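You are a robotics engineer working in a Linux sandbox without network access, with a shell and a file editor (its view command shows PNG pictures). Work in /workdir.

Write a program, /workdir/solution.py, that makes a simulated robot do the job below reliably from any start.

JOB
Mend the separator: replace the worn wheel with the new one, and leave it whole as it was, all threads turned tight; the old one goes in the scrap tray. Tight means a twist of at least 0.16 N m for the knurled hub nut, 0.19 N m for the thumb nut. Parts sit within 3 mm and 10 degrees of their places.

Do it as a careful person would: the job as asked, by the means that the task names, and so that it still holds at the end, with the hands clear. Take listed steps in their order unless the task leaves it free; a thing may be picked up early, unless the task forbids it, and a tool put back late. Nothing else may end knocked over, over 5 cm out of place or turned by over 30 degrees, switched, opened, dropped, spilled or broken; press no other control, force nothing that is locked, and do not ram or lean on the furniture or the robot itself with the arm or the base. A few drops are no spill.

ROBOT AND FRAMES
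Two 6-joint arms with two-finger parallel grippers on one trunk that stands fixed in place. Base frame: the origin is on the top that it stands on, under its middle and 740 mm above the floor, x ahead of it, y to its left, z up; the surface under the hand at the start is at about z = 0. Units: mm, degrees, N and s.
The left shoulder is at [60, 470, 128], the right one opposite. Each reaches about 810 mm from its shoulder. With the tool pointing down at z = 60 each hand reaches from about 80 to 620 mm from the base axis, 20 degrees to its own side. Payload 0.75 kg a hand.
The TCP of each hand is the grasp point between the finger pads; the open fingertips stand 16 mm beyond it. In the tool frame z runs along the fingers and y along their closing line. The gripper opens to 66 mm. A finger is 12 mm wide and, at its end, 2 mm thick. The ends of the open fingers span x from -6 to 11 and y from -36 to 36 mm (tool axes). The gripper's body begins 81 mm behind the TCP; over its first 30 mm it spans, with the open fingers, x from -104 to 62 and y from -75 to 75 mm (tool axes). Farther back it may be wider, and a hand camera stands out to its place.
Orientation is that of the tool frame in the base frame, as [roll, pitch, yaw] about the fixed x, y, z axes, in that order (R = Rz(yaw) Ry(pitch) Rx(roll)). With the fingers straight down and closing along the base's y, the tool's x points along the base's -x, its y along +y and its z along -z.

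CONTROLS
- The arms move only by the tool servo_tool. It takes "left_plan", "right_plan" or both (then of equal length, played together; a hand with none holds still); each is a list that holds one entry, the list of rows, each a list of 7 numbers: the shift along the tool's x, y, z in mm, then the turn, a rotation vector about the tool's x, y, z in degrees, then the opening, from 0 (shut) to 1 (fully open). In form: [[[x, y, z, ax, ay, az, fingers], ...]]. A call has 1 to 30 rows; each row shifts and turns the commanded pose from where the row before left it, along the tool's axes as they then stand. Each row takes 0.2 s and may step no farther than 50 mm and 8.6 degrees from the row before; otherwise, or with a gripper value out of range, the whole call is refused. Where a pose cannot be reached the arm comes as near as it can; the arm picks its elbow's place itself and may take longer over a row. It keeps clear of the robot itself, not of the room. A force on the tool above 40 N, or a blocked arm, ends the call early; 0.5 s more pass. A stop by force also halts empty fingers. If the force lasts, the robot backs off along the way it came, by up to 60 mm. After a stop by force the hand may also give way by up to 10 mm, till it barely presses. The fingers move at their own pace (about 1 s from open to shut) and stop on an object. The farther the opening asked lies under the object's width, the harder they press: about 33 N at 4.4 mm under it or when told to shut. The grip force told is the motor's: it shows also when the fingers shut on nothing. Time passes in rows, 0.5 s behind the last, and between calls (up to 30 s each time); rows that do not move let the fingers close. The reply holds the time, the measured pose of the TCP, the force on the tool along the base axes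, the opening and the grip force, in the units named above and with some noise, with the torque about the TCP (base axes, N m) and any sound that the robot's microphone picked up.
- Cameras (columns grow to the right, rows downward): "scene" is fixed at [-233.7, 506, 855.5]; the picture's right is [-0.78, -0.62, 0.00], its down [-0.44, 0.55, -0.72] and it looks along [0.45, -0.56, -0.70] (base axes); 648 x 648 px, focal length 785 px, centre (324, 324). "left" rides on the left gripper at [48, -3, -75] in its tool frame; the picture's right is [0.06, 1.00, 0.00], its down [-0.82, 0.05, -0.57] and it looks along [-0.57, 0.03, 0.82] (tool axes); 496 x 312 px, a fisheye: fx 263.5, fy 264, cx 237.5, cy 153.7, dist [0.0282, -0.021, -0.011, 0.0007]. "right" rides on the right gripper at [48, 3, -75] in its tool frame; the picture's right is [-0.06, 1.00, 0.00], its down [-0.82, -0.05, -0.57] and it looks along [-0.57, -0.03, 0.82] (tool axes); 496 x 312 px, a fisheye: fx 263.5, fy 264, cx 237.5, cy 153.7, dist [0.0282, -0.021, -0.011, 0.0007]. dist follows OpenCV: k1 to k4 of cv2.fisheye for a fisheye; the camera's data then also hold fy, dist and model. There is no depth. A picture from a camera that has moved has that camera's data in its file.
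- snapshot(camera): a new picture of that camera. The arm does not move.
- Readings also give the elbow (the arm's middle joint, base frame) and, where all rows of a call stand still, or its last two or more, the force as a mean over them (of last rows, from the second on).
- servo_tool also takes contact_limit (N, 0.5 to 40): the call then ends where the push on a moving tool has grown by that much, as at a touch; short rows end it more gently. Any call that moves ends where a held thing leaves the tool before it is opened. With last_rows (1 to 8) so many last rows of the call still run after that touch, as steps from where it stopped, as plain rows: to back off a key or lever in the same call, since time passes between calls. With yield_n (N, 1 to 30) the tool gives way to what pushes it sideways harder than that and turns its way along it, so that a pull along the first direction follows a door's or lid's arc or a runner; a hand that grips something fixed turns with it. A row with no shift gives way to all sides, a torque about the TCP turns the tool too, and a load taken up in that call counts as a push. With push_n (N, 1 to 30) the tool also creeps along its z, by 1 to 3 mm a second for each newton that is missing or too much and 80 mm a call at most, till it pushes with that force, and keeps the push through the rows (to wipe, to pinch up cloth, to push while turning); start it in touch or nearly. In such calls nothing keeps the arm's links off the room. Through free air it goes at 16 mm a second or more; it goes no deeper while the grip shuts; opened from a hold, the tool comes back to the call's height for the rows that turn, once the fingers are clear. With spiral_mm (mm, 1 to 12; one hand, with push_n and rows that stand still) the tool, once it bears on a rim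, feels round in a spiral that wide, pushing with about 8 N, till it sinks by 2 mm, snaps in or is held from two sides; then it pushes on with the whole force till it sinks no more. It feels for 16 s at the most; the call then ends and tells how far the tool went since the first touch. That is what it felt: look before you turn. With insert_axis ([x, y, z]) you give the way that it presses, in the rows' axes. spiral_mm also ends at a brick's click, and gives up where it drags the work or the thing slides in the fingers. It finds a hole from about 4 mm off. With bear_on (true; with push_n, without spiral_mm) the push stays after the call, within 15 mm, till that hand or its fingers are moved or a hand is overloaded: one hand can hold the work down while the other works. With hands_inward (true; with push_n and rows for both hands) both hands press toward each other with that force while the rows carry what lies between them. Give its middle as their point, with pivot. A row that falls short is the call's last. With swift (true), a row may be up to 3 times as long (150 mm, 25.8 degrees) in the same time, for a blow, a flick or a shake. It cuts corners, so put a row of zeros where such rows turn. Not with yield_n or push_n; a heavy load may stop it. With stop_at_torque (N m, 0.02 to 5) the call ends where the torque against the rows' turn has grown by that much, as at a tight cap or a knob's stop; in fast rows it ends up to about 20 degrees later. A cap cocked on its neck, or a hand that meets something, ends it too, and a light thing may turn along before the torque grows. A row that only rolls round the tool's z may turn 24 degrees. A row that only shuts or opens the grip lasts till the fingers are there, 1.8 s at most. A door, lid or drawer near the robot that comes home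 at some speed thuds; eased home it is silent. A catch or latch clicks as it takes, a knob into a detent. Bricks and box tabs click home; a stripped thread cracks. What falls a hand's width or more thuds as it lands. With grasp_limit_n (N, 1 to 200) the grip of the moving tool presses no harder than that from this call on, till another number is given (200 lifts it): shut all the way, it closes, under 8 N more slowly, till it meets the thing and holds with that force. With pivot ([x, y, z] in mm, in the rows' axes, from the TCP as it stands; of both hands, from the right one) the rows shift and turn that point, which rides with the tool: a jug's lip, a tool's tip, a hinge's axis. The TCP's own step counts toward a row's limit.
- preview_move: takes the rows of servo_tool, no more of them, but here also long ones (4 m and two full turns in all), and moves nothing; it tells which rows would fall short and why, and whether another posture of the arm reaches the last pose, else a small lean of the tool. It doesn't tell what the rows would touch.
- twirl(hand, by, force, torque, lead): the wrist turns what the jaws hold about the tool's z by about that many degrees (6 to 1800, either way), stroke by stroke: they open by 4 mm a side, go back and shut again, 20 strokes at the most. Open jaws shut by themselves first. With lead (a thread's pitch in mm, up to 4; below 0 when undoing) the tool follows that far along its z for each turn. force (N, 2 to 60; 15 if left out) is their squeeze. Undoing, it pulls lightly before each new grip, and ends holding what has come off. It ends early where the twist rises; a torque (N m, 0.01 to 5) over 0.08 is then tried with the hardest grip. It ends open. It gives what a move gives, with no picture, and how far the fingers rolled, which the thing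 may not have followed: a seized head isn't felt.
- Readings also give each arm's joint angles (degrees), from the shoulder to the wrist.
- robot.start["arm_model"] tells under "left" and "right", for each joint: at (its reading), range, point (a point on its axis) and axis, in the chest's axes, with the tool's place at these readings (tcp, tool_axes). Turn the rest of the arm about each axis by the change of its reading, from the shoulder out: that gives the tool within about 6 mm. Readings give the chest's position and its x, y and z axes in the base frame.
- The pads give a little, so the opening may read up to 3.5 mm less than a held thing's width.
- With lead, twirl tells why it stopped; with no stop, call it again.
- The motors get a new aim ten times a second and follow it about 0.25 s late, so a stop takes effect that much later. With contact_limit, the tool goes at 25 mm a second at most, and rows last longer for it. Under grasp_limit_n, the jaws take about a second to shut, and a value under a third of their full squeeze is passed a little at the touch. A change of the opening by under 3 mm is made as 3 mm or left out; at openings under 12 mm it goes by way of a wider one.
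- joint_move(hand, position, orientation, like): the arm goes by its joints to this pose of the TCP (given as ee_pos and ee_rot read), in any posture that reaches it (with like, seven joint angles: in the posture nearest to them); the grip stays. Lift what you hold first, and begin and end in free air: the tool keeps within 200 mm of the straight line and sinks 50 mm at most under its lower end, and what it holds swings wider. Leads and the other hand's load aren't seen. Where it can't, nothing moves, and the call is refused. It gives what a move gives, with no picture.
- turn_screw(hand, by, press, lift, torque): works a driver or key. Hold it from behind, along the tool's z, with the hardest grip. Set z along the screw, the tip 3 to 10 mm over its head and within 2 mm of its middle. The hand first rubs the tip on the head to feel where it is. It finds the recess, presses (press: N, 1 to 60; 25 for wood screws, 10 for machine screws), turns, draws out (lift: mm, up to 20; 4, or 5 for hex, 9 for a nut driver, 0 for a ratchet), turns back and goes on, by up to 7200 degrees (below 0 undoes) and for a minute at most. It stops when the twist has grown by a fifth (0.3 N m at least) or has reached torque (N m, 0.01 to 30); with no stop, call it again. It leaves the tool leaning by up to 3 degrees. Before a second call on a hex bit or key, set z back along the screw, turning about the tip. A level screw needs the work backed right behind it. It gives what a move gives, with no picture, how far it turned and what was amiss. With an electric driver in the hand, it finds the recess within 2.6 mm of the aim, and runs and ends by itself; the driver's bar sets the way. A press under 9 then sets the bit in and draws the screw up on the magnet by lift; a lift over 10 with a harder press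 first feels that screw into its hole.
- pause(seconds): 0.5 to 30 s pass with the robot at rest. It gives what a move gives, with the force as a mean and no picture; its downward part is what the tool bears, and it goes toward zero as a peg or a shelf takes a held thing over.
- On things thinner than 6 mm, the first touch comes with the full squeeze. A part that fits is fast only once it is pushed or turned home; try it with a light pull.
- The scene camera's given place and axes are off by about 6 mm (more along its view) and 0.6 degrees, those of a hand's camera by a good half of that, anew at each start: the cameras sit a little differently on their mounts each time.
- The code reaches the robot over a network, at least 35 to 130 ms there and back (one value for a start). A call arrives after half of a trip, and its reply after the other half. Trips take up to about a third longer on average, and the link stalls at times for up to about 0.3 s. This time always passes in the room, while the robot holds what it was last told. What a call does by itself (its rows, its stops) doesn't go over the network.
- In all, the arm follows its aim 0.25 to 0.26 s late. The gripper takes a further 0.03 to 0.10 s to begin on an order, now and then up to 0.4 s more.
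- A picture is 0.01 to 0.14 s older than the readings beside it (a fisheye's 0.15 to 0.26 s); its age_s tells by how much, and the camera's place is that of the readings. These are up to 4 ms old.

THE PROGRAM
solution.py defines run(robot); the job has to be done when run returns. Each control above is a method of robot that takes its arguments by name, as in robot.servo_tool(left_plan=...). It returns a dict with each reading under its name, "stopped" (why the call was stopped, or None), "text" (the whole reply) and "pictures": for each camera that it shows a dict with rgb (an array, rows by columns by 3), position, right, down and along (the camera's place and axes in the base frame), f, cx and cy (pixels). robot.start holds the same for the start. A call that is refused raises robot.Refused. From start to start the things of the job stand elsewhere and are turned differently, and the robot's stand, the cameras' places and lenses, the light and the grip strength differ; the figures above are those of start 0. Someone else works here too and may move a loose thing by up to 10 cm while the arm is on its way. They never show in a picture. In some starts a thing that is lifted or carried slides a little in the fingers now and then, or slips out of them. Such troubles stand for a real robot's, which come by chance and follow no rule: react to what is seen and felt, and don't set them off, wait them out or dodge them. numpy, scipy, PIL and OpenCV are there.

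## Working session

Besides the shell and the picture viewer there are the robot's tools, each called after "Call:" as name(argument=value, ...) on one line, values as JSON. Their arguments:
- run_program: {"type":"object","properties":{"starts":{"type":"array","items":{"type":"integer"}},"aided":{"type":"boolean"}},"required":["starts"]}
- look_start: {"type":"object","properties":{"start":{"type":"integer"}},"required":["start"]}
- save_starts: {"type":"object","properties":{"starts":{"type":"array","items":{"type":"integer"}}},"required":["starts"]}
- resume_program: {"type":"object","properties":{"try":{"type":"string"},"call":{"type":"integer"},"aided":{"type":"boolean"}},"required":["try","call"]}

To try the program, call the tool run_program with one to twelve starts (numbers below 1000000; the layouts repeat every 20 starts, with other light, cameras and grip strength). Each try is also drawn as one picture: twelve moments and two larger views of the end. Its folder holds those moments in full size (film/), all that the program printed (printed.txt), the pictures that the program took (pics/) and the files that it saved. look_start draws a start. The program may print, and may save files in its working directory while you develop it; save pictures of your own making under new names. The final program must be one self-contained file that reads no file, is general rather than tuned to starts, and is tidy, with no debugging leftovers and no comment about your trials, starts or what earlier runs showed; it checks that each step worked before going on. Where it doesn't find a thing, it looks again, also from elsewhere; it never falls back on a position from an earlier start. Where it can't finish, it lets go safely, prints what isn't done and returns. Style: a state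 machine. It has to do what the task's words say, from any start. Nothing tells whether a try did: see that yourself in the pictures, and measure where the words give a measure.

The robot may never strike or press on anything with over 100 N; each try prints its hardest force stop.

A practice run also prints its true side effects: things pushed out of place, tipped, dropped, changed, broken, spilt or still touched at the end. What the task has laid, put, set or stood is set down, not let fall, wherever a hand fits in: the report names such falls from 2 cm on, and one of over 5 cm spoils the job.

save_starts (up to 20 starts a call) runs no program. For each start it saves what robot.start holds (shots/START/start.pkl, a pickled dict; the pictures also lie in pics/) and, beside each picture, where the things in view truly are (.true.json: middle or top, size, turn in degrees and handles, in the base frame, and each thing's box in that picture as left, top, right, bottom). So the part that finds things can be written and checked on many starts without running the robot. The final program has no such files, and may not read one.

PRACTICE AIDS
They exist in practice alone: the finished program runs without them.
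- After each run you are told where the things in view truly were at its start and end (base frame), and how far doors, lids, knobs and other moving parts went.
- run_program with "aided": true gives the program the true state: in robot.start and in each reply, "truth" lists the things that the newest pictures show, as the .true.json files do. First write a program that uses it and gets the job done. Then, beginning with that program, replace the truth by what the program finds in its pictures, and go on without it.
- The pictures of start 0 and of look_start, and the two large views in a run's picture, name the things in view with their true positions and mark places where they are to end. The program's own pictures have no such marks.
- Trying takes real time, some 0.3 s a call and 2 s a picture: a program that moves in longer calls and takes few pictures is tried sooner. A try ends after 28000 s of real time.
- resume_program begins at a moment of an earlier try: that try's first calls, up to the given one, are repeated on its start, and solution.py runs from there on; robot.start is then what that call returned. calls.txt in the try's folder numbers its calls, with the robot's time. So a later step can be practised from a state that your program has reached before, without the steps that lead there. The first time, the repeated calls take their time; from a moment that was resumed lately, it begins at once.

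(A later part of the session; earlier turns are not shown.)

```bash
cd /workdir && cat src/a_head.py src/b_geom.py src/c_shape.py src/d_parts.py
```

```text
"""Mend the screw separator: take it apart, change the wheel, and build it up again.

The hand cameras do all the measuring. Edge models of the separator, of its parts and of the
robot's own fingers are fitted to their pictures; the same fits calibrate each arm's joints and
camera mount. Units are mm, degrees, N and s; a pose is a 4 x 4 matrix.
"""
from collections import Counter
from dataclasses import dataclass
from functools import cached_property, partial
from itertools import chain, islice, product

import cv2
import numpy as np
from scipy.spatial.transform import Rotation


# ---------------------------------------------------------------------------------- geometry

def rot(turn):
    """Rotation matrix of a rotation vector."""
    return cv2.Rodrigues(np.radians(np.asarray(turn, float)))[0]


def rotvec(matrix):
    return Rotation.from_matrix(matrix[:3, :3]).as_rotvec(degrees=True)


def pose(place=(0, 0, 0), turn=(0, 0, 0)):
    matrix = np.eye(4)
    matrix[:3, :3] = rot(turn)
    matrix[:3, 3] = place
    return matrix


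def upright(place, yaw=0.0):
    return pose(place, (0, 0, yaw))


def hand_down(place, yaw=0.0, tilt=(0, 0, 0)):
    """Tool pose with the fingers down; at yaw 0 its camera looks ahead of the robot."""
    return upright(place, yaw) @ np.diag([-1.0, 1.0, -1.0, 1.0]) @ pose(turn=tilt)


def inverse(matrix):
    out = np.eye(4)
    out[:3, :3] = matrix[:3, :3].T
    out[:3, 3] = -matrix[:3, :3].T @ matrix[:3, 3]
    return out


def carry(matrix, points):
    return np.asarray(points, float) @ matrix[:3, :3].T + matrix[:3, 3]


def shifted(matrix, shift=(0, 0, 0), turn=(0, 0, 0)):
    """The pose moved along, and turned in place about, the axes of the frame it is given in."""
    out = matrix.copy()
    out[:3, :3] = rot(turn) @ matrix[:3, :3]
    out[:3, 3] += shift
    return out


def difference(to, start):
    """Shift and turn that lead from one pose to another, for `shifted`."""
    return np.r_[to[:3, 3] - start[:3, 3], rotvec(to[:3, :3] @ start[:3, :3].T)]


def wrap(angle, period=360.0):
    return (angle + period / 2) % period - period / 2


def yaw_of(matrix):
    """Turn about the vertical, of an upright thing or of a hand that points down."""
    return float(np.degrees(np.arctan2(-matrix[0, 1], matrix[1, 1])))


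def lean_of(matrix):
    return float(np.degrees(np.arccos(np.clip(matrix[2, 2], -1, 1))))


def tilt_of(tool):
    """The `tilt` that `hand_down` takes to give this pose."""
    return rotvec(inverse(hand_down((0, 0, 0), yaw_of(tool))) @ tool)


def norm(vector):
    return np.linalg.norm(vector, axis=-1)


def unit(vector):
    return vector / (norm(vector)[..., None] + 1e-12)


class Lens:
    """Pinhole or fisheye projection; `error` is focal length in percent and centre in pixels."""

    def __init__(self, data, error=(0.0, 0.0, 0.0)):
        self.focal = np.array([data["f"], data.get("fy", data["f"])]) * (1 + error[0] / 100)
        self.centre = np.array([data["cx"] + error[1], data["cy"] + error[2]])
        self.bend = data["dist"] if data.get("model") == "fisheye" else None

    def _stretch(self, angle):
        square, k = angle * angle, self.bend
        return 1 + square * (k[0] + square * (k[1] + square * (k[2] + square * k[3])))

    def project(self, points):
        if self.bend is None:
            return points[..., :2] / np.maximum(points[..., 2:], 1.0) * self.focal + self.centre
        radius = np.hypot(points[..., 0], points[..., 1]) + 1e-9
        angle = np.minimum(np.arctan2(radius, points[..., 2]), 1.4)
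        scale = angle * self._stretch(angle) / radius
        return points[..., :2] * scale[..., None] * self.focal + self.centre

    def rays(self, pixels):
        flat = (np.asarray(pixels, float) - self.centre) / self.focal
        if self.bend is None:
            return unit(np.concatenate([flat, np.ones_like(flat[..., :1])], -1))
        radius = norm(flat) + 1e-9
        angle = radius
        for _ in range(6):
            angle = radius / self._stretch(angle)
        side = flat * (np.sin(angle) / radius)[..., None]
        return np.concatenate([side, np.cos(angle)[..., None]], -1)


# ------------------------------------------------------------------------------- edge models

GREY, RED, WARM, COLD = range(4)            # picture channels in which an edge is sought
ANY, FAR, NEAR = 0, -1, 1                   # on which side an edge counts, for an eye above it
BRIGHT, DARK, BLACK, EITHER = (GREY, 1), (GREY, -1), (RED, -1), (GREY, 0)
AMBER, BLUE, DULL = (WARM, 1), (COLD, 1), (WARM, -1)


class Shape:
    """A rigid thing: points on its edges, and solids that hide what lies behind them.

    An edge's `look` is a channel and whether its inner side is higher (1) or lower (-1) in it.
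    """

    def __init__(self):
        self.edges = np.zeros((0, 13))      # point, tangent, outward, channel, sign, side, weight
        self.walls = []                     # upright cylinders, whose outline depends on the eye
        self.drums = []
        self.boxes = []

    @staticmethod
    def _rows(points, tangents, outward, look, side, weight):
        rows = np.empty((len(points), 13))
        rows[:, 0:3], rows[:, 3:6], rows[:, 6:9] = points, tangents, outward
        rows[:, 9:] = (*look, side, weight)
        return rows

    @classmethod
    def _straight(cls, start, end, outward, look, side, weight, step):
        start, end = np.array(start, float), np.array(end, float)
        count = max(2, int(norm(end - start) / step))
        points = start + np.outer((np.arange(count) + 1) / (count + 1), end - start)
        return cls._rows(points, unit(end - start), outward, look, side, weight)

    def line(self, start, end, outward, look, side=ANY, weight=1.0, step=4.0):
        rows = self._straight(start, end, outward, look, side, weight, step)
        self.edges = np.vstack([self.edges, rows])
        return self

    def rim(self, radius, z, look, side=ANY, at=(0, 0), weight=1.0):
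        count = int(np.clip(3 * radius + 6, 12, 64))
        angle = (np.arange(count) + 0.5) * 2 * np.pi / count
        outward = np.stack([np.cos(angle), np.sin(angle), 0 * angle], 1)
        rows = self._rows(np.r_[at, z] + radius * outward, np.cross((0, 0, 1), outward), outward,
                          look, side, weight)
        self.edges = np.vstack([self.edges, rows])
        return self

    def frame(self, half_x, half_y, z, look, side=ANY, weight=1.0, corner=0.0):
        for s in (1, -1):
            x, y, cut = s * half_x, s * half_y, s * corner
            self.line((x, cut - y, z), (x, y - cut, z), (s, 0, 0), look, side, weight)
            self.line((cut - x, y, z), (x - cut, y, z), (0, s, 0), look, side, weight)
        return self

    def wall(self, radius, low, high, look, at=(0, 0), weight=1.0):
        self.walls.append((np.array(at, float), radius, low, high, look, weight))
        return self

    def drum(self, radius, low, high, at=(0, 0)):
        self.drums.append((*at, radius, low, high))
        return self

    def box(self, low, high):
        self.boxes.append((np.array(low, float), np.array(high, float)))
        return self

    def outline(self, eye):
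        """The edge points that count when the thing is seen from `eye`."""
        way = eye - self.edges[:, :3]
        facing = (way * self.edges[:, 6:9]).sum(1) * way[:, 2]
        parts = [self.edges[self.edges[:, 11] * facing >= 0]]
        for at, radius, low, high, look, weight in self.walls:
            away = eye[:2] - at
            if norm(away) > 1.6 * radius:
                for s in (1, -1):
                    angle = np.arctan2(away[1], away[0]) + s * np.arccos(radius / norm(away))
                    outward = np.array([np.cos(angle), np.sin(angle), 0])
                    foot = at + radius * outward[:2]
                    parts.append(self._straight((*foot, low), (*foot, high), outward, look, ANY,
                                                weight, 3.5))
        return np.vstack(parts)

    def hides(self, points, eye, grow=-0.4):
        """Which points lie behind this thing's solids, these grown by `grow`."""
        way = eye - points + 1e-9
        hidden = np.zeros(len(points), bool)
        for x, y, radius, low, high in self.drums:
            off = points[:, :2] - (x, y)
            a, b = (way[:, :2] ** 2).sum(1), (off * way[:, :2]).sum(1)
            root = np.sqrt(np.maximum(b * b - a * ((off ** 2).sum(1) - (radius + grow) ** 2), 0))
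            ends = (np.array([[low - grow], [high + grow]]) - points[:, 2]) / way[:, 2]
            enter = np.maximum(np.maximum((-b - root) / a, ends.min(0)), 0)
            hidden |= enter < np.minimum(np.minimum((root - b) / a, ends.max(0)), 1)
        for low, high in self.boxes:
            ends = np.stack([(low - grow - points) / way, (high + grow - points) / way])
            hidden |= np.maximum(ends.min(0).max(1), 0) < np.minimum(ends.max(0).min(1), 1)
        return hidden

    def gap(self, points):
        """The least distance from any of the points to this thing's solids."""
        gaps = [norm(np.maximum(np.maximum(low - points, points - high), 0)) for low, high in self.boxes]
        for x, y, radius, low, high in self.drums:
            aside = norm(points[:, :2] - (x, y)) - radius
            beyond = np.maximum(low - points[:, 2], points[:, 2] - high)
            gaps.append(np.hypot(np.maximum(aside, 0), np.maximum(beyond, 0)))
        return float(np.min(gaps))

    @cached_property
    def radius(self):
        return float(norm(self.corners[:, :2]).max())

    @cached_property
    def middle(self):
        return np.array([0, 0, self.corners[:, 2].max() / 2])

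    @cached_property
    def corners(self):
        """Points all round the lower and upper edges of the solids."""
        angle = np.arange(12) * np.pi / 6
        points = [np.c_[x + radius * np.cos(angle), y + radius * np.sin(angle), np.full(12, z)]
                  for x, y, radius, *heights in self.drums for z in heights]
        for low, high in self.boxes:
            counts = np.ceil((high - low) / 14).astype(int) + 1
            points.append(np.stack(np.meshgrid(*map(np.linspace, low, high, counts)), -1).reshape(-1, 3))
        return np.vstack(points)


TIP = 16.0                                  # the fingertips stand this far beyond the TCP
FULL_OPEN = 66.0
# Corners of a finger in the tool frame, with y counted outward from its gripping face.
FINGER_TIP = np.array([(-0.89, -0.1, 16.03), (6.58, -0.06, 16.06)])
FINGER_BACK = np.array([(-24.55, 6.51, -48.64), (-0.89, -0.1, 16.03)])
FINGER_FRONT = np.array([(7.94, -0.16, 20.91), (18.74, 24.22, -34.06)])


def finger_points(points, opening, side):
    return (points + (0, opening / 2, 0)) * (1, side, 1)


def fingers_shape(opening):
    shape = Shape()
    for s in (1, -1):
        shape.line(*finger_points(FINGER_TIP, opening, s), (0, -s, 0), DARK, step=1.2)
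        shape.line(*finger_points(FINGER_BACK, opening, s), (0, -s, 0), DARK, step=3.0)
        shape.line(*finger_points(FINGER_FRONT, opening, s), (0, s, 0), DARK, step=3.0)
    return shape


def hand_points(opening):
    """Points on the gripper's body, its camera and its fingers (tool frame)."""
    points = [(x, y, z) for x in np.linspace(-104, 62, 15) for y in np.linspace(-75, 75, 13)
              for z in (-81, -93, -105, -119) if z == -81 or x in (-104, 62) or abs(y) == 75]
    points += [(x, y, -62) for x in (36, 54, 72) for y in (-24, -8, 8, 24)]
    for up in range(0, 97, 8):
        thick = 2 + 0.44 * up
        points += [(x, s * (opening / 2 + y), TIP - up) for s in (1, -1) for y in (0, thick / 2, thick)
                   for x in (-1 - 0.3 * up, 3, 7 + 0.22 * up)]
    return np.array(points, float)


# Each thing has its origin in the middle of its underside.

POST = 52.0                                 # the guard's two posts stand this far from the spindle
STUD_TOP, SPINDLE_TOP, PIN_TOP, PLATE_TOP = 126.5, 92.5, 58.5, 50.0
PIN_ARM = 22.0                              # the drive pin stands this far toward the robot
TRAY_FLOOR = 4.0
LEAFLET_SLOPE = 64.0


def base_shape():
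    shape = Shape().box((-47.3, -72, 0), (47.3, 72, 49.6)).drum(4, 50, SPINDLE_TOP)
    shape.box((-8, -92, 0), (8, 92, 8)).box((-72, -56, 18), (-47, -44, 32)).box((29, -6, 48), (92, 6, 64))
    shape.frame(47.3, 72.05, 49.6, EITHER, FAR).frame(47.3, 72.05, 49.6, EITHER, NEAR, 0.6)
    for y in (POST, -POST):
        shape.drum(7, 50, 112, (0, y)).drum(3, 112, STUD_TOP, (0, y))
        shape.wall(6.9, 52, 110, EITHER, (0, y), 0.4)
    return shape


def guard_shape():
    shape = Shape().box((-27.7, -67.8, 0.4), (27.7, 67.8, 5.2)).drum(8.7, 14, 24.1).drum(6.5, 5, 14)
    shape.frame(27.65, 67.8, 5.2, AMBER, FAR).frame(27.65, 67.8, 0.45, AMBER, NEAR)
    return shape.rim(8.67, 24.1, BLACK, FAR).wall(8.67, 14, 24, BLACK)


def thumb_nut_shape():
    shape = Shape().drum(12.3, 4.7, 16).drum(8, 0, 5).wall(12.6, 5, 16, BLACK)
    shape.rim(12.3, 16, BLACK, FAR).rim(12.3, 4.7, BLACK, NEAR).rim(8, 0, BLACK, NEAR, weight=0.3)
    return shape.rim(3.22, 16, DARK, weight=2).rim(3.22, 0, DARK, weight=2)


def hub_nut_shape():
    shape = Shape().drum(14.2, 0, 16).wall(14.7, 0, 16, EITHER, weight=0.7)
    for z, side in ((16, NEAR), (0, FAR)):
        shape.rim(4.25, z, DARK, weight=2.5).rim(14.15, z, EITHER, side)
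        shape.rim(14.4, z, EITHER, -side, weight=0.5)
    return shape


def collar_shape():
    shape = Shape().drum(12.3, 0, 11).wall(12.5, 0, 11, BLUE)
    for z, side in ((11, NEAR), (0, FAR)):
        shape.rim(4.6, z, (COLD, -1), weight=0.7).rim(12.5, z, EITHER, side).rim(12.5, z, BLUE, -side)
    return shape


def wheel_shape(radius, slots=False):
    shape = Shape().drum(27.7, 0, 10).drum(14.8, 10, 22).wall(radius, 0, 10, AMBER)
    shape.rim(4.5, 22, DARK, weight=1.5).rim(4.5, 0, DARK, weight=1.5).rim(15.15, 22, EITHER, weight=0.6)
    shape.rim(radius, 10, AMBER, FAR).rim(radius - 0.4, 0, AMBER, NEAR)
    shape.rim(radius, 10, EITHER, NEAR, weight=0.5).rim(radius, 0, EITHER, FAR, weight=0.5)
    if slots:
        shape.rim(2.5, 10, DARK, at=(-PIN_ARM, 0))
        for yaw in np.arange(22.5, 360, 45):
            for s in (1, -1):
                ends = carry(upright((0, 0, 10), yaw), [(23.5, s, 0), (28, s, 0)])
                shape.line(*ends, rot((0, 0, yaw)) @ (0, s, 0), DULL, weight=0.7)
    return shape


def tray_shape():
    shape = Shape().box((-50, -65, 0), (50, 65, TRAY_FLOOR))
    for s in (1, -1):
        shape.box((56 * s - 3, -74, 12), (56 * s + 3, 74, 30)).box((-59, 71 * s - 3, 12), (59, 71 * s + 3, 30))
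    return shape.frame(53.3, 68.4, 29.8, DARK, corner=8).frame(58.6, 73.6, 29.8, DARK, weight=0.6, corner=12)


def leaflet_shape():
    """The card behind the separator, laid flat, from the middle of its foot; it leans on a stand."""
    shape = Shape().box((0, -210, -100), (297, 210, 0))
    for s in (1, -1):
        shape.line((0, 210 * s, 0), (160, 210 * s, 0), (0, s, 0), BRIGHT, step=10)
    return shape.line((0, -210, 0), (0, 210, 0), (-1, 0, 0), BRIGHT, step=10)


def trunk_shape(shoulders):
    """The robot's camera pole and the feet of its arms."""
    shape = Shape().drum(51, 0, 58).drum(33, 58, 97)
    for z in range(97, 500, 30):
        shape.drum(19, z, z + 30, (-0.3 * (z - 90), 0))
    for x, y, _ in shoulders:
        shape.drum(110, 0, 15, (x, y)).drum(70, 0, 180, (x, y))
    return shape


SEATED, LOOSE, ASTRAY, HELD, SCRAPPED, LOST = "seated", "loose", "astray", "held", "scrapped", "lost"
ANY_TURN = tuple(sorted(range(-165, 181, 15), key=abs))
SIDE_TURNS = (-60, 60, -75, 75, -90, 90, -105, 105, -120)       # fingers clear of both posts


@dataclass(eq=False)
class Part:
    """A loose thing, and what is known of its whereabouts."""

    name: str
    shape: Shape
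    colour: tuple                           # the least and most of its brightness and its brassiness
    seat: tuple = (0, 0, 0)                 # its place, in the separator's frame
    hold: float = 0.0                       # the TCP's height over its origin, and its width there
    width: float = 0.0
    turns: tuple = ANY_TURN                 # the hand's yaws on it, the best first
    period: float = 0.0                     # the turn after which it looks alike; 0 if it is round
    leans: tuple = (0,)                     # how far from upright it can come to rest
    pitch: float = 0.0                      # of a nut's thread, and the twist that makes it tight
    twist: float = 0.0
    marked: Shape = None                    # its shape with the marks that tell its turn
    where: str = SEATED
    pose: np.ndarray = None
    tight: bool = False
    missed: bool = False                    # the last look before a grasp didn't show it

    @property
    def peg(self):
        return STUD_TOP if self.seat[2] > SPINDLE_TOP else SPINDLE_TOP

    @property
    def done(self):
        return self.where == SEATED and (self.tight or not self.pitch)

    def middle(self, placed):
        return carry(placed, self.shape.middle)

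    def grounded(self, placed, level=0.0):
        """The pose, raised or sunk till the part touches a level."""
        return shifted(placed, (0, 0, level - self.underside(placed)))

    def rests(self, lean, yaws=range(-90, 90, 8)):
        """Its poses on the table at one lean, with its middle over the origin; oblong ones at these yaws."""
        oblong = self.period == 180
        count = 1 if lean % 180 == 0 else 4 if oblong else round(20 * np.sin(np.radians(lean)))
        turned = [upright((0, 0, 0), yaw) @ pose(turn=rot((0, 0, way)) @ (0, lean, 0))
                  for yaw in (yaws if oblong else (0,)) for way in np.arange(count) * 360 / count]
        return [self.grounded(shifted(one, -self.middle(one))) for one in turned]

    def underside(self, placed):
        return carry(placed, self.shape.corners)[:, 2].min()

    def grasp(self, placed, yaw, above=0.0):
        """The tool's pose on it, upright: a nut lies near the wrist's axis, all else amid the pads."""
        tool = hand_down(placed[:3, 3] + (0, 0, self.hold + above), yaw)
        return tool @ pose((-0.6 if self.pitch else -2.5, 0, 0))

    def closings(self, placed):
        """The lines along which the fingers can close on it: across its axis, and along that."""
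        axis = placed[:3, 2]
        return [*(rot(turn * axis) @ placed[:3, 0] for turn in ANY_TURN), axis, -axis]

    def pinch(self, placed, closing, tilt):
        """A tool pose on it however it lies, closing along a line; and the width that the fingers find."""
        tool, down = np.eye(4), unit(closing[2] * closing - (0, 0, 1))
        tool[:3, :3] = np.c_[np.cross(closing, down), closing, down] @ rot((0, tilt, 0))
        across, along = tool[:3, 1] @ placed[:3, :3], tool[:3, 2] @ placed[:3, :3]
        point, width = (0, 0, self.hold - TIP + 3), self.width
        if self.shape.boxes and along[2] > -0.4:        # a plate whose knob is turned away
            low, high = self.shape.boxes[0]
            point = (low + high) / 2 - (0.6 * high[0] * np.round(along[0]), 0, 0)
            width = (high - low) @ np.abs(across)
        elif abs(across[2]) > 0.7:
            point, width = self.shape.middle, 2 * self.shape.middle[2]
        elif along[2] > -0.4 and self.shape.drums[0][2] > self.width / 2 + 2:
            point, width = (0, 0, 5), 2 * self.shape.drums[0][2]
        tool[:3, 3] = carry(placed, point)
        return tool @ pose((-2.8, 0, 3 - TIP)), width
```

```bash
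cd /workdir && cat src/e_vision.py
```

```text
# ------------------------------------------------------------------------------------ vision

class Picture:
    """A picture, balanced to a grey table, in the channels that the edge models use."""

    def __init__(self, data):
        self.data = {key: value for key, value in data.items() if key != "rgb"}
        rgb = data["rgb"].astype(np.float32)
        self.height, self.width = rgb.shape[:2]
        level = rgb.mean(2)
        plain = (np.ptp(rgb, axis=2) < 0.25 * level) & (level > 0.8 * np.percentile(level, 60))
        if plain.sum() > 500:
            rgb *= 130 / np.median(rgb[plain], axis=0)
        self.rgb = rgb
        warm = 300 * (rgb[..., 0] - rgb[..., 2]) / (rgb.sum(2) + 30)
        self.channels = [rgb.mean(2), rgb[..., 0].copy(), warm, -warm]
        self.blocked = np.zeros(rgb.shape[:2], np.uint8)
        self._slopes = {}

    def block_fingers(self, lens, from_tool, opening, margin=3):
        """Mark the pixels that the hand's own fingers fill."""
        self.blocked[:] = 0
        for s in (1, -1):
            back, front = (lens.project(carry(from_tool, np.linspace(*finger_points(line, opening, s), 12)))
                           for line in (FINGER_BACK, FINGER_FRONT))
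            outer = self.width * (0.5 + s)
            corners = [*back, *front, (outer, front[-1, 1] - 12), (outer, 2 * self.height),
                       back[0] + 4 * (back[0] - back[1])]
            cv2.fillPoly(self.blocked, [np.round(corners).astype(np.int32)], 1)
        self.blocked = cv2.dilate(self.blocked, np.ones((2 * margin + 1,) * 2))

    def _index(self, pixels):
        index = np.clip(np.round(pixels), 0, (self.width - 1, self.height - 1)).astype(int)
        return index[..., 1], index[..., 0]

    def shows(self, pixels, fingers=False):
        inside = ((pixels > 3) & (pixels < (self.width - 4, self.height - 4))).all(-1)
        return inside if fingers else inside & (self.blocked[self._index(pixels)] == 0)

    def at(self, image, pixels):
        return image[self._index(pixels)]

    def coloured(self, colour):
        """Where brightness and brassiness lie within these bounds; glare pales brass, and brightens it."""
        grey, warm = (cv2.GaussianBlur(self.channels[k], (0, 0), 1.5) for k in (GREY, WARM))
        return cv2.inRange(np.dstack([grey, warm + grey / 4]), *colour).astype(np.float32) / 255

    def agreement(self, edges, pixels, normals, blur=1.4):
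        """How well the picture's slope at these pixels suits the edges, from 0 to 1."""
        result = np.zeros(pixels.shape[:-1])
        for channel in np.unique(edges[:, 9]).astype(int):
            if (channel, blur) not in self._slopes:
                soft = cv2.GaussianBlur(self.channels[channel], (0, 0), blur)
                slope = np.stack(np.gradient(soft)[::-1], -1)
                self._slopes[channel, blur] = slope / (norm(slope)[..., None] + 3.5 / blur)
            mine = edges[:, 9] == channel
            fall = -(self.at(self._slopes[channel, blur], pixels[..., mine, :]) * normals[mine]).sum(-1)
            sign = edges[mine, 10]
            result[..., mine] = np.where(sign == 0, np.abs(fall), np.maximum(sign * fall, 0)) ** 2
        return result

    def find_edges(self, edges, pixels, normals, reach):
        """Offset and strength of the best edge along each normal, within `reach` pixels."""
        steps = np.arange(-reach - 1.5, reach + 1.51, 0.5)
        across = normals[:, None, ::-1] * (-1, 1)
        profile = np.zeros((len(pixels), len(steps)))
        for channel in np.unique(edges[:, 9]).astype(int):
            mine = edges[:, 9] == channel
            path = pixels[mine, None] + steps[:, None] * normals[mine, None]
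            for side in (-1, 0, 1):
                where = (path + side * across[mine]).astype(np.float32)
                profile[mine] += cv2.remap(self.channels[channel], where, None, cv2.INTER_CUBIC,
                                           borderMode=cv2.BORDER_REPLICATE) / 3
        fall = (profile[:, :-4] - profile[:, 4:]) / 2
        fall = np.where(edges[:, 10:11] == 0, np.abs(fall), fall * edges[:, 10:11])
        before, here, after, steps = fall[:, :-2], fall[:, 1:-1], fall[:, 2:], steps[3:-3]
        peak = (here >= before) & (here > after) & (here > 2.0)
        merit = peak * np.minimum(here, 25) * np.exp(-0.5 * (steps / (0.6 * reach)) ** 2)
        best = np.arange(len(merit)), merit.argmax(1)
        bend = np.minimum(before[best] - 2 * here[best] + after[best], -1e-6)
        offset = steps[best[1]] + np.clip(0.25 * (before[best] - after[best]) / bend, -0.5, 0.5)
        return offset, here[best] * peak[best]


def seen_edges(picture, lens, things):
    """Visible edge points of the first of the things, with their pixels and outward normals.

    A thing is a shape with its pose in the camera's frame; a shape without solids is the fingers.
    """
    shape, placed = things[0]
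    edges = shape.outline(inverse(placed)[:3, 3])
    points = carry(placed, edges[:, :3])
    pixels = lens.project(points)
    keep = np.ones(len(edges), bool)
    if picture is not None:
        keep = picture.shows(pixels, fingers=not shape.drums and not shape.boxes)
    for number, (other, where) in enumerate(things):
        back = inverse(where)
        keep &= ~other.hides(carry(back, points), back[:3, 3], 0.6 if number else -0.4)
    edges, pixels = edges[keep], pixels[keep]
    along, outward = (lens.project(carry(placed, edges[:, :3] + 0.2 * edges[:, k:k + 3])) - pixels
                      for k in (3, 6))
    normals = unit(along[:, ::-1] * (1, -1))
    return edges, pixels, normals * np.where((normals * outward).sum(1) < 0, -1, 1)[:, None]


def grid(*spans):
    """All combinations of (half width, step) spans, one a row."""
    axes = [np.arange(-round(half / step), round(half / step) + 1) * step for half, step in spans]
    return np.stack(np.meshgrid(*axes, indexing="ij"), -1).reshape(-1, len(spans)).astype(float)


def fit_edges(scene, mean, covariance, start, reaches):
    """Fit the unknowns of `scene` to pictures, under a Gaussian prior.

    `scene` maps the unknowns to sights, each a picture, its lens, and things of which the first is
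    measured and the rest only hide it. Gives the unknowns, their covariance, the share of the edge
    points that were found, and the number that were sought.
    """
    prior = np.linalg.inv(covariance)
    x, information = np.array(start, float), prior
    for reach in reaches:
        found, hits, count = [], 0.0, 0
        for index, (picture, lens, things) in enumerate(scene(x)):
            edges, pixels, normals = seen_edges(picture, lens, things)
            if len(edges):
                offset, strength = picture.find_edges(edges, pixels, normals, reach)
                weight = np.minimum(strength / 10, 1) * edges[:, 12]
                found.append((index, edges[:, :3], pixels + offset[:, None] * normals, normals, weight))
                hits += len(edges) * np.average((strength > 3) & (np.abs(offset) < 1.0), weights=edges[:, 12])
                count += len(edges)
        if not found:
            break

        def misfit(values):
            sights = [(lens, things[0][1]) for _, lens, things in scene(values)]
            return np.concatenate([((sights[i][0].project(carry(sights[i][1], points)) - goal) * normals).sum(1)
                                   for i, points, goal, normals, _ in found])

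        error = misfit(x)
        slope = np.stack([(misfit(x + step) - error) / 0.01 for step in 0.01 * np.eye(len(x))], 1)
        trust = np.concatenate([entry[4] for entry in found]) / (0.4 * reach) ** 2
        change = np.zeros(len(x))
        for _ in range(5):
            weight = trust / (1 + ((error + slope @ change) / (0.22 * reach)) ** 2)
            information = prior + slope.T @ (slope * weight[:, None])
            change = -np.linalg.solve(information, slope.T @ (weight * error) + prior @ (x - mean))
        x = x + change
    return x, np.linalg.inv(information), hits / max(count, 1), count


class View:
    """A picture with its lens and its camera's pose. Things are shapes with base-frame poses."""

    def __init__(self, picture, lens, camera):
        self.picture, self.lens, self.camera = picture, lens, camera
        self.to_camera = inverse(camera)

    def near(self, things):
        return [(shape, self.to_camera @ placed) for shape, placed in things]

    def scores(self, things, shifts, blur=1.4, most=400, anywhere=False):
        """How well the first thing lies on the picture at each of these shifts, from 0 to 1."""
        things = self.near(things)
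        edges, _, normals = seen_edges(None if anywhere else self.picture, self.lens, things)
        if len(edges) < 8:
            return np.zeros(len(shifts))
        edges, normals = edges[::len(edges) // most + 1], normals[::len(edges) // most + 1]
        points = carry(things[0][1], edges[:, :3]) + (shifts @ self.camera[:3, :3])[:, None]
        pixels = self.lens.project(points)
        weight = self.picture.shows(pixels, fingers=not anywhere) * edges[:, 12]
        total = (self.picture.agreement(edges, pixels, normals, blur) * weight).sum(1)
        return total / np.maximum(weight.sum(1), 0.75 * edges[:, 12].sum())

    def search(self, part, centre, reach, rests, count=3):
        """The likeliest of a part's poses, moved to within `reach` of a point, as (score, pose)."""
        shape, coloured = part.shape, self.picture.coloured(part.colour)
        grain = min(shape.radius / 14, 4.5)
        tile = min(2 * reach, max(90.0, 1.6 * shape.radius))
        found = []
        for middle in centre + grid(*[(max(reach - tile / 2, 0), tile)] * 2, (0, 1)):
            ahead = carry(self.to_camera, middle)
            if ahead[2] < 0.4 * norm(ahead) or norm(middle - centre) > reach + tile / 2:
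                continue
            size = norm(ahead) / self.lens.focal[0]
            blur = max(1.4, round(0.7 * grain / size))
            shifts = grid(*[(tile / 2, 1.3 * blur * size)] * 2, (0, 1))
            pixels = self.lens.project(carry(self.to_camera, middle + part.middle(rests[0]) + shifts))
            share = self.picture.at(cv2.blur(coloured, (int(shape.radius / size) + 1,) * 2), pixels)
            shifts = shifts[self.picture.shows(pixels, fingers=True) & (share > 0.15)]
            for rest in rests if len(shifts) else ():
                scores = self.scores([(shape, shifted(rest, middle))], shifts, blur, 60, True)
                found.append((float(scores.max()), shifted(rest, middle + shifts[scores.argmax()])))
        best = []
        for score, placed in sorted(found, key=lambda entry: -entry[0]):
            apart = all(norm(placed[:3, 3] - other[:3, 3]) > shape.radius for _, other in best)
            if apart and len(best) < count:
                best.append((score, placed))
        return best

    def coloured(self, part, placed):
        """For points within a part that the picture shows, whether they have the part's colour."""
        inside = part.shape.middle + 0.7 * (part.shape.corners - part.shape.middle)
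        pixels = self.lens.project(carry(self.to_camera @ placed, inside))
        return self.picture.at(self.picture.coloured(part.colour), pixels[self.picture.shows(pixels)])


def best_turn(views, shape, placed, turns):
    """The pose, turned about its own axis to lie best on the pictures."""
    poses = [placed @ upright((0, 0, 0), turn) for turn in turns]
    return max(poses, key=lambda one: sum(view.scores([(shape, one)], np.zeros((1, 3)))[0] for view in views))


def fit_pose(views, shape, guess, spread, others=(), start=(0, 0, 0), pivot=None, reaches=(6, 4, 3, 2, 2)):
    """A thing's pose in one view or several, and the share of its edges that bear it out.

    `spread` tells how far it may be shifted along, and turned about, the axes of the pose `pivot`,
    which are otherwise those of the base at the guess. Views may disagree by about a millimetre.
    """
    pivot = pose(guess[:3, 3]) if pivot is None else pivot
    local, hiding = inverse(pivot) @ guess, [view.near(others) for view in views]
    spread = np.r_[spread, np.full(3 * len(views) - 3, 0.9)]

    def scene(x):
        placed, slacks = pivot @ pose(x[:3], x[3:6]) @ local, np.r_[0, 0, 0, x[6:]].reshape(-1, 3)
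        return [(view.picture, view.lens, [(shape, view.to_camera @ shifted(placed, slack)), *rest])
                for view, slack, rest in zip(views, slacks, hiding)]

    x, _, share, count = fit_edges(scene, 0 * spread, np.diag(spread ** 2), np.r_[start, 0 * spread[3:]], reaches)
    whole = sum(len(seen_edges(None, lens, things[:1])[0]) for _, lens, things in scene(x))
    return pivot @ pose(x[:3], x[3:6]) @ local, share * min(1.0, count / (0.55 * whole + 1))
```

```bash
cd /workdir && cat src/f_arm.py
```

```text
# -------------------------------------------------------------------------------------- arms

JOINTS = [0, 1, 3, 4, 5, 6]                 # the six of the seven listed joints that move
FRICTION = np.array([0.27, 0.64, 0.4, 0.17, 0.17, 0.22])    # how far each joint trails its command
DROOP = np.array([0, 0.55, -0.1, 0, 0.2, 0])                # and how far gravity takes it beyond it
WRIST_LIMIT = 165.0
NEAREST = {"left": 200.0, "right": 275.0}   # to the shoulder; a wall stands behind the right elbow

# An arm's calibration: its parts, and how far each may lie from nought before anything is seen.
OFFSETS, SAG, STAND = slice(0, 6), slice(6, 8), slice(8, 11)
MOUNT_SHIFT, MOUNT_TURN, LENS, SITE = slice(11, 14), slice(14, 17), slice(17, 20), slice(20, 23)
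SPREAD = np.r_[1, 1.2, 1.2, 2.5, 2, 2.5, 0.4, 0.4, 1.5, 0.2, 0.2,
               3, 3, 6, 0.4, 0.4, 0.4, 0.6, 1.5, 1.5, 20, 20, 10]
SLACK = np.array([0.3, 0.3, 0.3, 0.1, 0.1, 0.1])         # what is left in any single picture


class Trouble(Exception):
    """A step can't be finished."""


def camera_pose(data):
    placed = pose(data["position"])
    axes = np.array([data["right"], data["down"], data["along"]], float).T
    placed[:3, :3] = Rotation.from_matrix(axes).as_matrix()
    return placed


class Arm:
    """One arm with its camera. Poses are true ones, as far as the calibration knows them."""

    def __init__(self, robot, side):
        self.robot, self.side = robot, side
        start = robot.start
        model = start["arm_model"][side]
        chest = np.array(start["chest position"], float)
        self.axes = unit(np.array(model["axis"], float)[JOINTS])
        self.points = np.array(model["point"], float)[JOINTS] + chest
        self.zero = np.array(model["at"], float)[JOINTS]
        self.limits = np.array(model["range"], float)[JOINTS]
        self.tool = pose(np.array(model["tcp"]) + chest)
        self.tool[:3, :3] = Rotation.from_matrix(np.array(model["tool_axes"]).T).as_matrix()
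        _, self.shoulder, elbow, _, wrist, _ = self.points
        self.upper_arm, self.forearm = norm(elbow - self.shoulder), norm(wrist - elbow)
        self.hand_length = norm(self.tool[:3, 3] - wrist)
        data = start["pictures"][side]
        self.lens_data = {key: value for key, value in data.items() if key != "rgb"}
        self.nominal_mount = inverse(self.read_pose(start)) @ camera_pose(data)
        self.values = np.zeros(len(SPREAD))
        self.covariance = np.diag(SPREAD ** 2)
        self.calibrated = False
        self.grip, self.span = 1.0, 0.0         # the opening asked for; the width last gripped
        self.load, self.offset = None, None     # the part held, and its pose in the tool's frame
        self.take(start)
        self.command = self.joints.copy()

    # kinematics

    def chain(self, joints):
        """Tool pose at these joint angles, and how it moves with each of them."""
        placed, axes, points = np.eye(4), [], []
        for axis, point, angle in zip(self.axes, self.points, joints - self.zero):
            axes.append(placed[:3, :3] @ axis)
            points.append(placed[:3, :3] @ point + placed[:3, 3])
            link = pose(turn=axis * angle)
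            link[:3, 3] = point - link[:3, :3] @ point
            placed = placed @ link
        placed = placed @ self.tool
        axes = np.array(axes)
        return placed, np.vstack([np.radians(np.cross(axes, placed[:3, 3] - points)).T, axes.T])

    def true_pose(self, joints, values=None):
        values = self.values if values is None else values
        lever = self.chain(joints)[1][2, 1:3]
        bent = joints + values[OFFSETS]
        bent[1:3] += values[SAG] * (lever + (7.5, 5.0)) / 3
        rise, roll, pitch = values[STAND]
        return pose((0, 0, rise), (roll, pitch, 0)) @ self.chain(bent)[0]

    def solve(self, target, joints):
        """Joint angles near `joints` that give a pose."""
        for _ in range(40):
            error = difference(target, self.true_pose(joints))
            if norm(error) < 0.01:
                return joints
            slope = self.chain(joints)[1]
            step = np.linalg.solve(slope.T @ slope + 1e-3 * np.eye(6), slope.T @ error)
            joints = joints + step * min(1.0, 15 / np.abs(step).max())
        raise Trouble(f"the {self.side} hand can't reach {np.round(target[:3, 3])}")

    def bearing(self, place):
        return float(np.degrees(np.arctan2(place[1] - self.shoulder[1], place[0] - self.shoulder[0])))

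    def wrist(self, placed):
        """How far the wrist is turned in a pose, counted as its yaw is."""
        return wrap(yaw_of(placed) - self.bearing(placed[:3, 3]))

    def bend(self, tool):
        """The angle between the forearm and the fingers in a pose."""
        way = carry(tool, (0, 0, -self.hand_length)) - self.shoulder
        cosine = (self.forearm ** 2 + way @ way - self.upper_arm ** 2) / (2 * self.forearm * norm(way))
        slope = np.arcsin(unit(way)[2]) - np.arccos(np.clip(cosine, -1, 1))
        return np.degrees(np.arccos(np.r_[np.cos(slope) * unit(way[:2]), np.sin(slope)] @ tool[:3, 2]))

    def within_reach(self, tool, spare=9.0):
        """The pose, moved level to the nearest place where the arm can take it up."""
        way = carry(tool, (0, 0, -self.hand_length)) - self.shoulder
        farthest = np.sqrt(max((self.upper_arm + self.forearm - spare) ** 2 - way[2] ** 2, 300.0 ** 2))
        nearest = NEAREST[self.side]
        for reach in np.arange(np.clip(norm(way[:2]), nearest, farthest), nearest - 1, -4):
            moved = shifted(tool, np.r_[unit(way[:2]) * reach - way[:2], 0])
            if self.bend(moved) < self.limits[4, 1] - 0.6 * spare:
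                break
        return moved

    def reaches(self, target, spare=17.0):
        """Whether the arm can take up a pose, with something to spare in all its joints."""
        return (norm(self.within_reach(target, spare)[:3, 3] - target[:3, 3]) < 0.1 and self.bend(target) > 25
                and abs(self.wrist(target)) < WRIST_LIMIT - 8 - 0.8 * norm(tilt_of(target)))

    # readings

    def read_pose(self, reply):
        placed = pose(reply[self.side + "_ee_pos"])
        placed[:3, :3] = Rotation.from_euler("xyz", reply[self.side + "_ee_rot"], degrees=True).as_matrix()
        return placed

    def take(self, reply):
        """Note the readings of a reply. The read pose tells the joints more finely than their own."""
        rough = np.array(reply[self.side + "_joint angles"], float)[JOINTS]
        placed, slope = self.chain(rough)
        trust = slope.T * (100, 100, 100, 400, 400, 400)
        error = difference(self.read_pose(reply), placed)
        self.joints = rough + np.linalg.solve(trust @ slope + 100 * np.eye(6), trust @ error)
        self.opening = reply[self.side + "_opening"]
        self.force = np.array(reply[self.side + "_wrist_force"], float)
        self.moment = np.array(reply[self.side + "_moment"], float)
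        self.stopped, self.text = reply["stopped"], reply["text"]

    @property
    def pose(self):
        return self.true_pose(self.joints)

    @property
    def place(self):
        return self.pose[:3, 3]

    @property
    def load_pose(self):
        return self.pose @ self.offset

    @property
    def trail(self):
        """How far the command is ahead of each joint, within what friction can hold."""
        return np.clip(self.command - self.joints, -1.15 * FRICTION, 1.15 * FRICTION)

    def mount(self, values):
        return self.nominal_mount @ pose(values[MOUNT_SHIFT], values[MOUNT_TURN])

    # motion

    def play(self, rows, pressing=False, **options):
        """Run rows with the present grip. The command is taken to stay near the joints, unless
        the hand is pressing on something."""
        rows = [[*map(float, row), float(np.clip(self.grip, 0, 1))] for row in rows]
        for first in range(0, len(rows), 30):
            plan = {self.side + "_plan": [rows[first:first + 30]]}
            self.take(self.robot.servo_tool(**plan, **options))
            if self.stopped:
                break
        stopped = self.stopped
        if stopped or "push_n" in options or "out of reach" in self.text:
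            self.command = self.joints + DROOP
        elif not pressing:
            self.command = self.joints + self.trail
        surprise = stopped and "asked" not in stopped and "spiral_mm" not in options
        if self.load and surprise:
            self.take(self.robot.pause(seconds=0.5))
        if self.load and self.opening < self.span - 5:
            part, self.load = self.load, None
            part.where, part.pose = LOST, self.load_pose
            raise Trouble(f"the {part.name} has slipped out of the fingers")
        if surprise:
            raise Trouble(stopped)

    def rows_to(self, goals, step):
        """Servo rows that lead the command through these joint angles on straight lines."""
        rows, here = [], self.chain(self.command)[0]
        for goal in goals:
            start = here
            way = difference(self.chain(goal)[0], start)
            count = int(np.ceil(max(norm(way[:3]) / step, norm(way[3:]) / 8.3, 1e-6)))
            for share in np.arange(1, count + 1) / count:
                there = shifted(start, share * way[:3], share * way[3:])
                row = inverse(here) @ there
                rows.append([*row[:3, 3], *rotvec(row)])
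                here = there
        self.command = goals[-1]
        return rows

    def lead(self, heading):
        """How far the command must be ahead for the joints to go this way."""
        sign = np.sign(heading) * (np.abs(heading) > 0.02)
        return np.where((sign == 0) | (self.trail * sign > FRICTION), self.trail, FRICTION * sign)

    def move(self, *targets, step=32.0, rest=0, **options):
        """Go through the poses on straight lines, leading each joint by its friction."""
        path, here = [self.joints], self.pose
        for target in targets:
            way = difference(target, here)
            for share in (0.25, 0.75, 1.0):
                path.append(self.solve(shifted(here, share * way[:3], share * way[3:]), path[-1]))
            here = target
        goals = [path[0] + self.lead(path[1] - path[0])]
        goals += [path[k] + self.lead(path[k] - path[k - 1]) for k in range(3, len(path), 3)]
        self.play(self.rows_to(goals, step) + [np.zeros(6)] * rest, **options)

    def settle(self, target, within=0.7, height=1.2, tries=5):
        """Correct the pose until it lies this near the target, sideways and in height.

        The last millimetres are left to the elbow and the wrist, which stick the least.
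        """
        for _ in range(tries):
            error = difference(target, self.pose)
            if norm(error[:2]) < within and abs(error[2]) < height and norm(error[3:]) < 1.6:
                return
            slope = self.chain(self.joints)[1]
            change = np.r_[0, 0, np.linalg.lstsq(slope[[0, 1, 2, 5], 2:], error[[0, 1, 2, 5]], 0.001)[0]]
            if norm(error - slope @ change) > 1.4:
                change = np.linalg.solve(slope, error)
            goal = self.joints + change + self.lead(change * (np.abs(change) > 0.06))
            self.play(self.rows_to([goal], 8) + [np.zeros(6)])

    def nudge(self, shift, step=3.0, **options):
        """Shift the command, whether or not the hand can follow."""
        slope = self.chain(self.command)[1]
        goal = self.command + np.linalg.solve(slope, np.r_[shift, 0, 0, 0])
        self.play(self.rows_to([goal], step), pressing=True, **options)

    def roll(self, turn, step=24.0, rest=0, **options):
        """Turn the wrist alone, anticlockwise as seen from above."""
        count = max(1, int(np.ceil(abs(turn) / step)))
        self.command = self.command + np.r_[0, 0, 0, 0, 0, turn * np.sign(self.axes[5, 2])]
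        self.play([(0, 0, 0, 0, 0, -turn / count)] * count + [np.zeros(6)] * rest, **options)

    def lower(self, target, floor, limit=6.0):
        """Go down toward a pose till the hand meets something; a stop above `floor` is tried twice."""
        for _ in range(4):
            before = self.place[2]
            self.move(target, step=3.5, contact_limit=limit)
            if not self.stopped or self.place[2] < floor or self.place[2] > before - 1:
                return

    def push(self, force, **options):
        """Go on along the fingers till the hand bears on something with this force; then ease off."""
        self.play([np.zeros(6)] * (2 if options else 14), push_n=force, **options)
        if not self.stopped:                # a stop at a touch takes all strain out of the command
            self.play([(0, 0, 1.5, 0, 0, 0)] * 4, contact_limit=1.0)

    def open(self, width=FULL_OPEN, **options):
        self.load = None
        self.grip = width / FULL_OPEN
        self.play([np.zeros(6)], **options)

    def shut(self, force=200):
        self.grip = 0.0
        self.play([np.zeros(6)] * 2, grasp_limit_n=force)
        self.span = self.opening

    # seeing

    def view(self, data=None):
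        picture = Picture(data or self.robot.snapshot(camera=self.side)["pictures"][self.side])
        lens, mount = Lens(self.lens_data, self.values[LENS]), self.mount(self.values)
        picture.block_fingers(lens, inverse(mount), self.opening)
        return View(picture, lens, self.pose @ mount)

    def learn(self, picture, things, start, reaches=(6, 4, 3, 2, 2)):
        """Improve the calibration on a picture, if most of the edges sought are found in it.

        `things` maps the calibration and the tool's pose to shapes with their base-frame poses.
        """
        known = len(self.values)
        memory = {}

        def scene(x):
            key = x[:STAND.stop].tobytes()
            if key not in memory:
                memory[key] = self.true_pose(self.joints, x)
            tool = shifted(memory[key], x[known:known + 3], x[known + 3:])
            to_camera = inverse(tool @ self.mount(x))
            lens = Lens(self.lens_data, x[LENS])
            seen = [(shape, to_camera @ placed) for shape, placed in things(x, tool)]
            return [(picture, lens, seen[k:] + seen[:k]) for k in range(len(seen))]

        covariance = np.diag(np.r_[self.values * 0, SLACK] ** 2)
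        covariance[:known, :known] = self.covariance
        x, covariance, share, count = fit_edges(scene, np.r_[self.values, np.zeros(6)], covariance,
                                                np.r_[start, np.zeros(6)], reaches)
        if count < 50 or share < 0.65:
            return False
        self.values = x[:known]
        self.covariance = covariance[:known, :known] + np.diag((0.004 * SPREAD * (SPREAD < 10)) ** 2)
        return True

    def find_fingers(self, data=None):
        """Calibrate the camera's mount on the open fingers."""
        view, shape = self.view(data), fingers_shape(self.opening)
        view.picture.blocked[:] = 0
        shifts = grid((11, 1), (11, 1), (18, 2))
        scores = view.scores([(shape, self.pose)], shifts @ view.camera[:3, :3].T)
        start = self.values.copy()
        start[MOUNT_SHIFT] -= shifts[scores.argmax()]
        return self.learn(view.picture, lambda values, tool: [(shape, tool)], start, (5, 4, 3, 2, 2))
```

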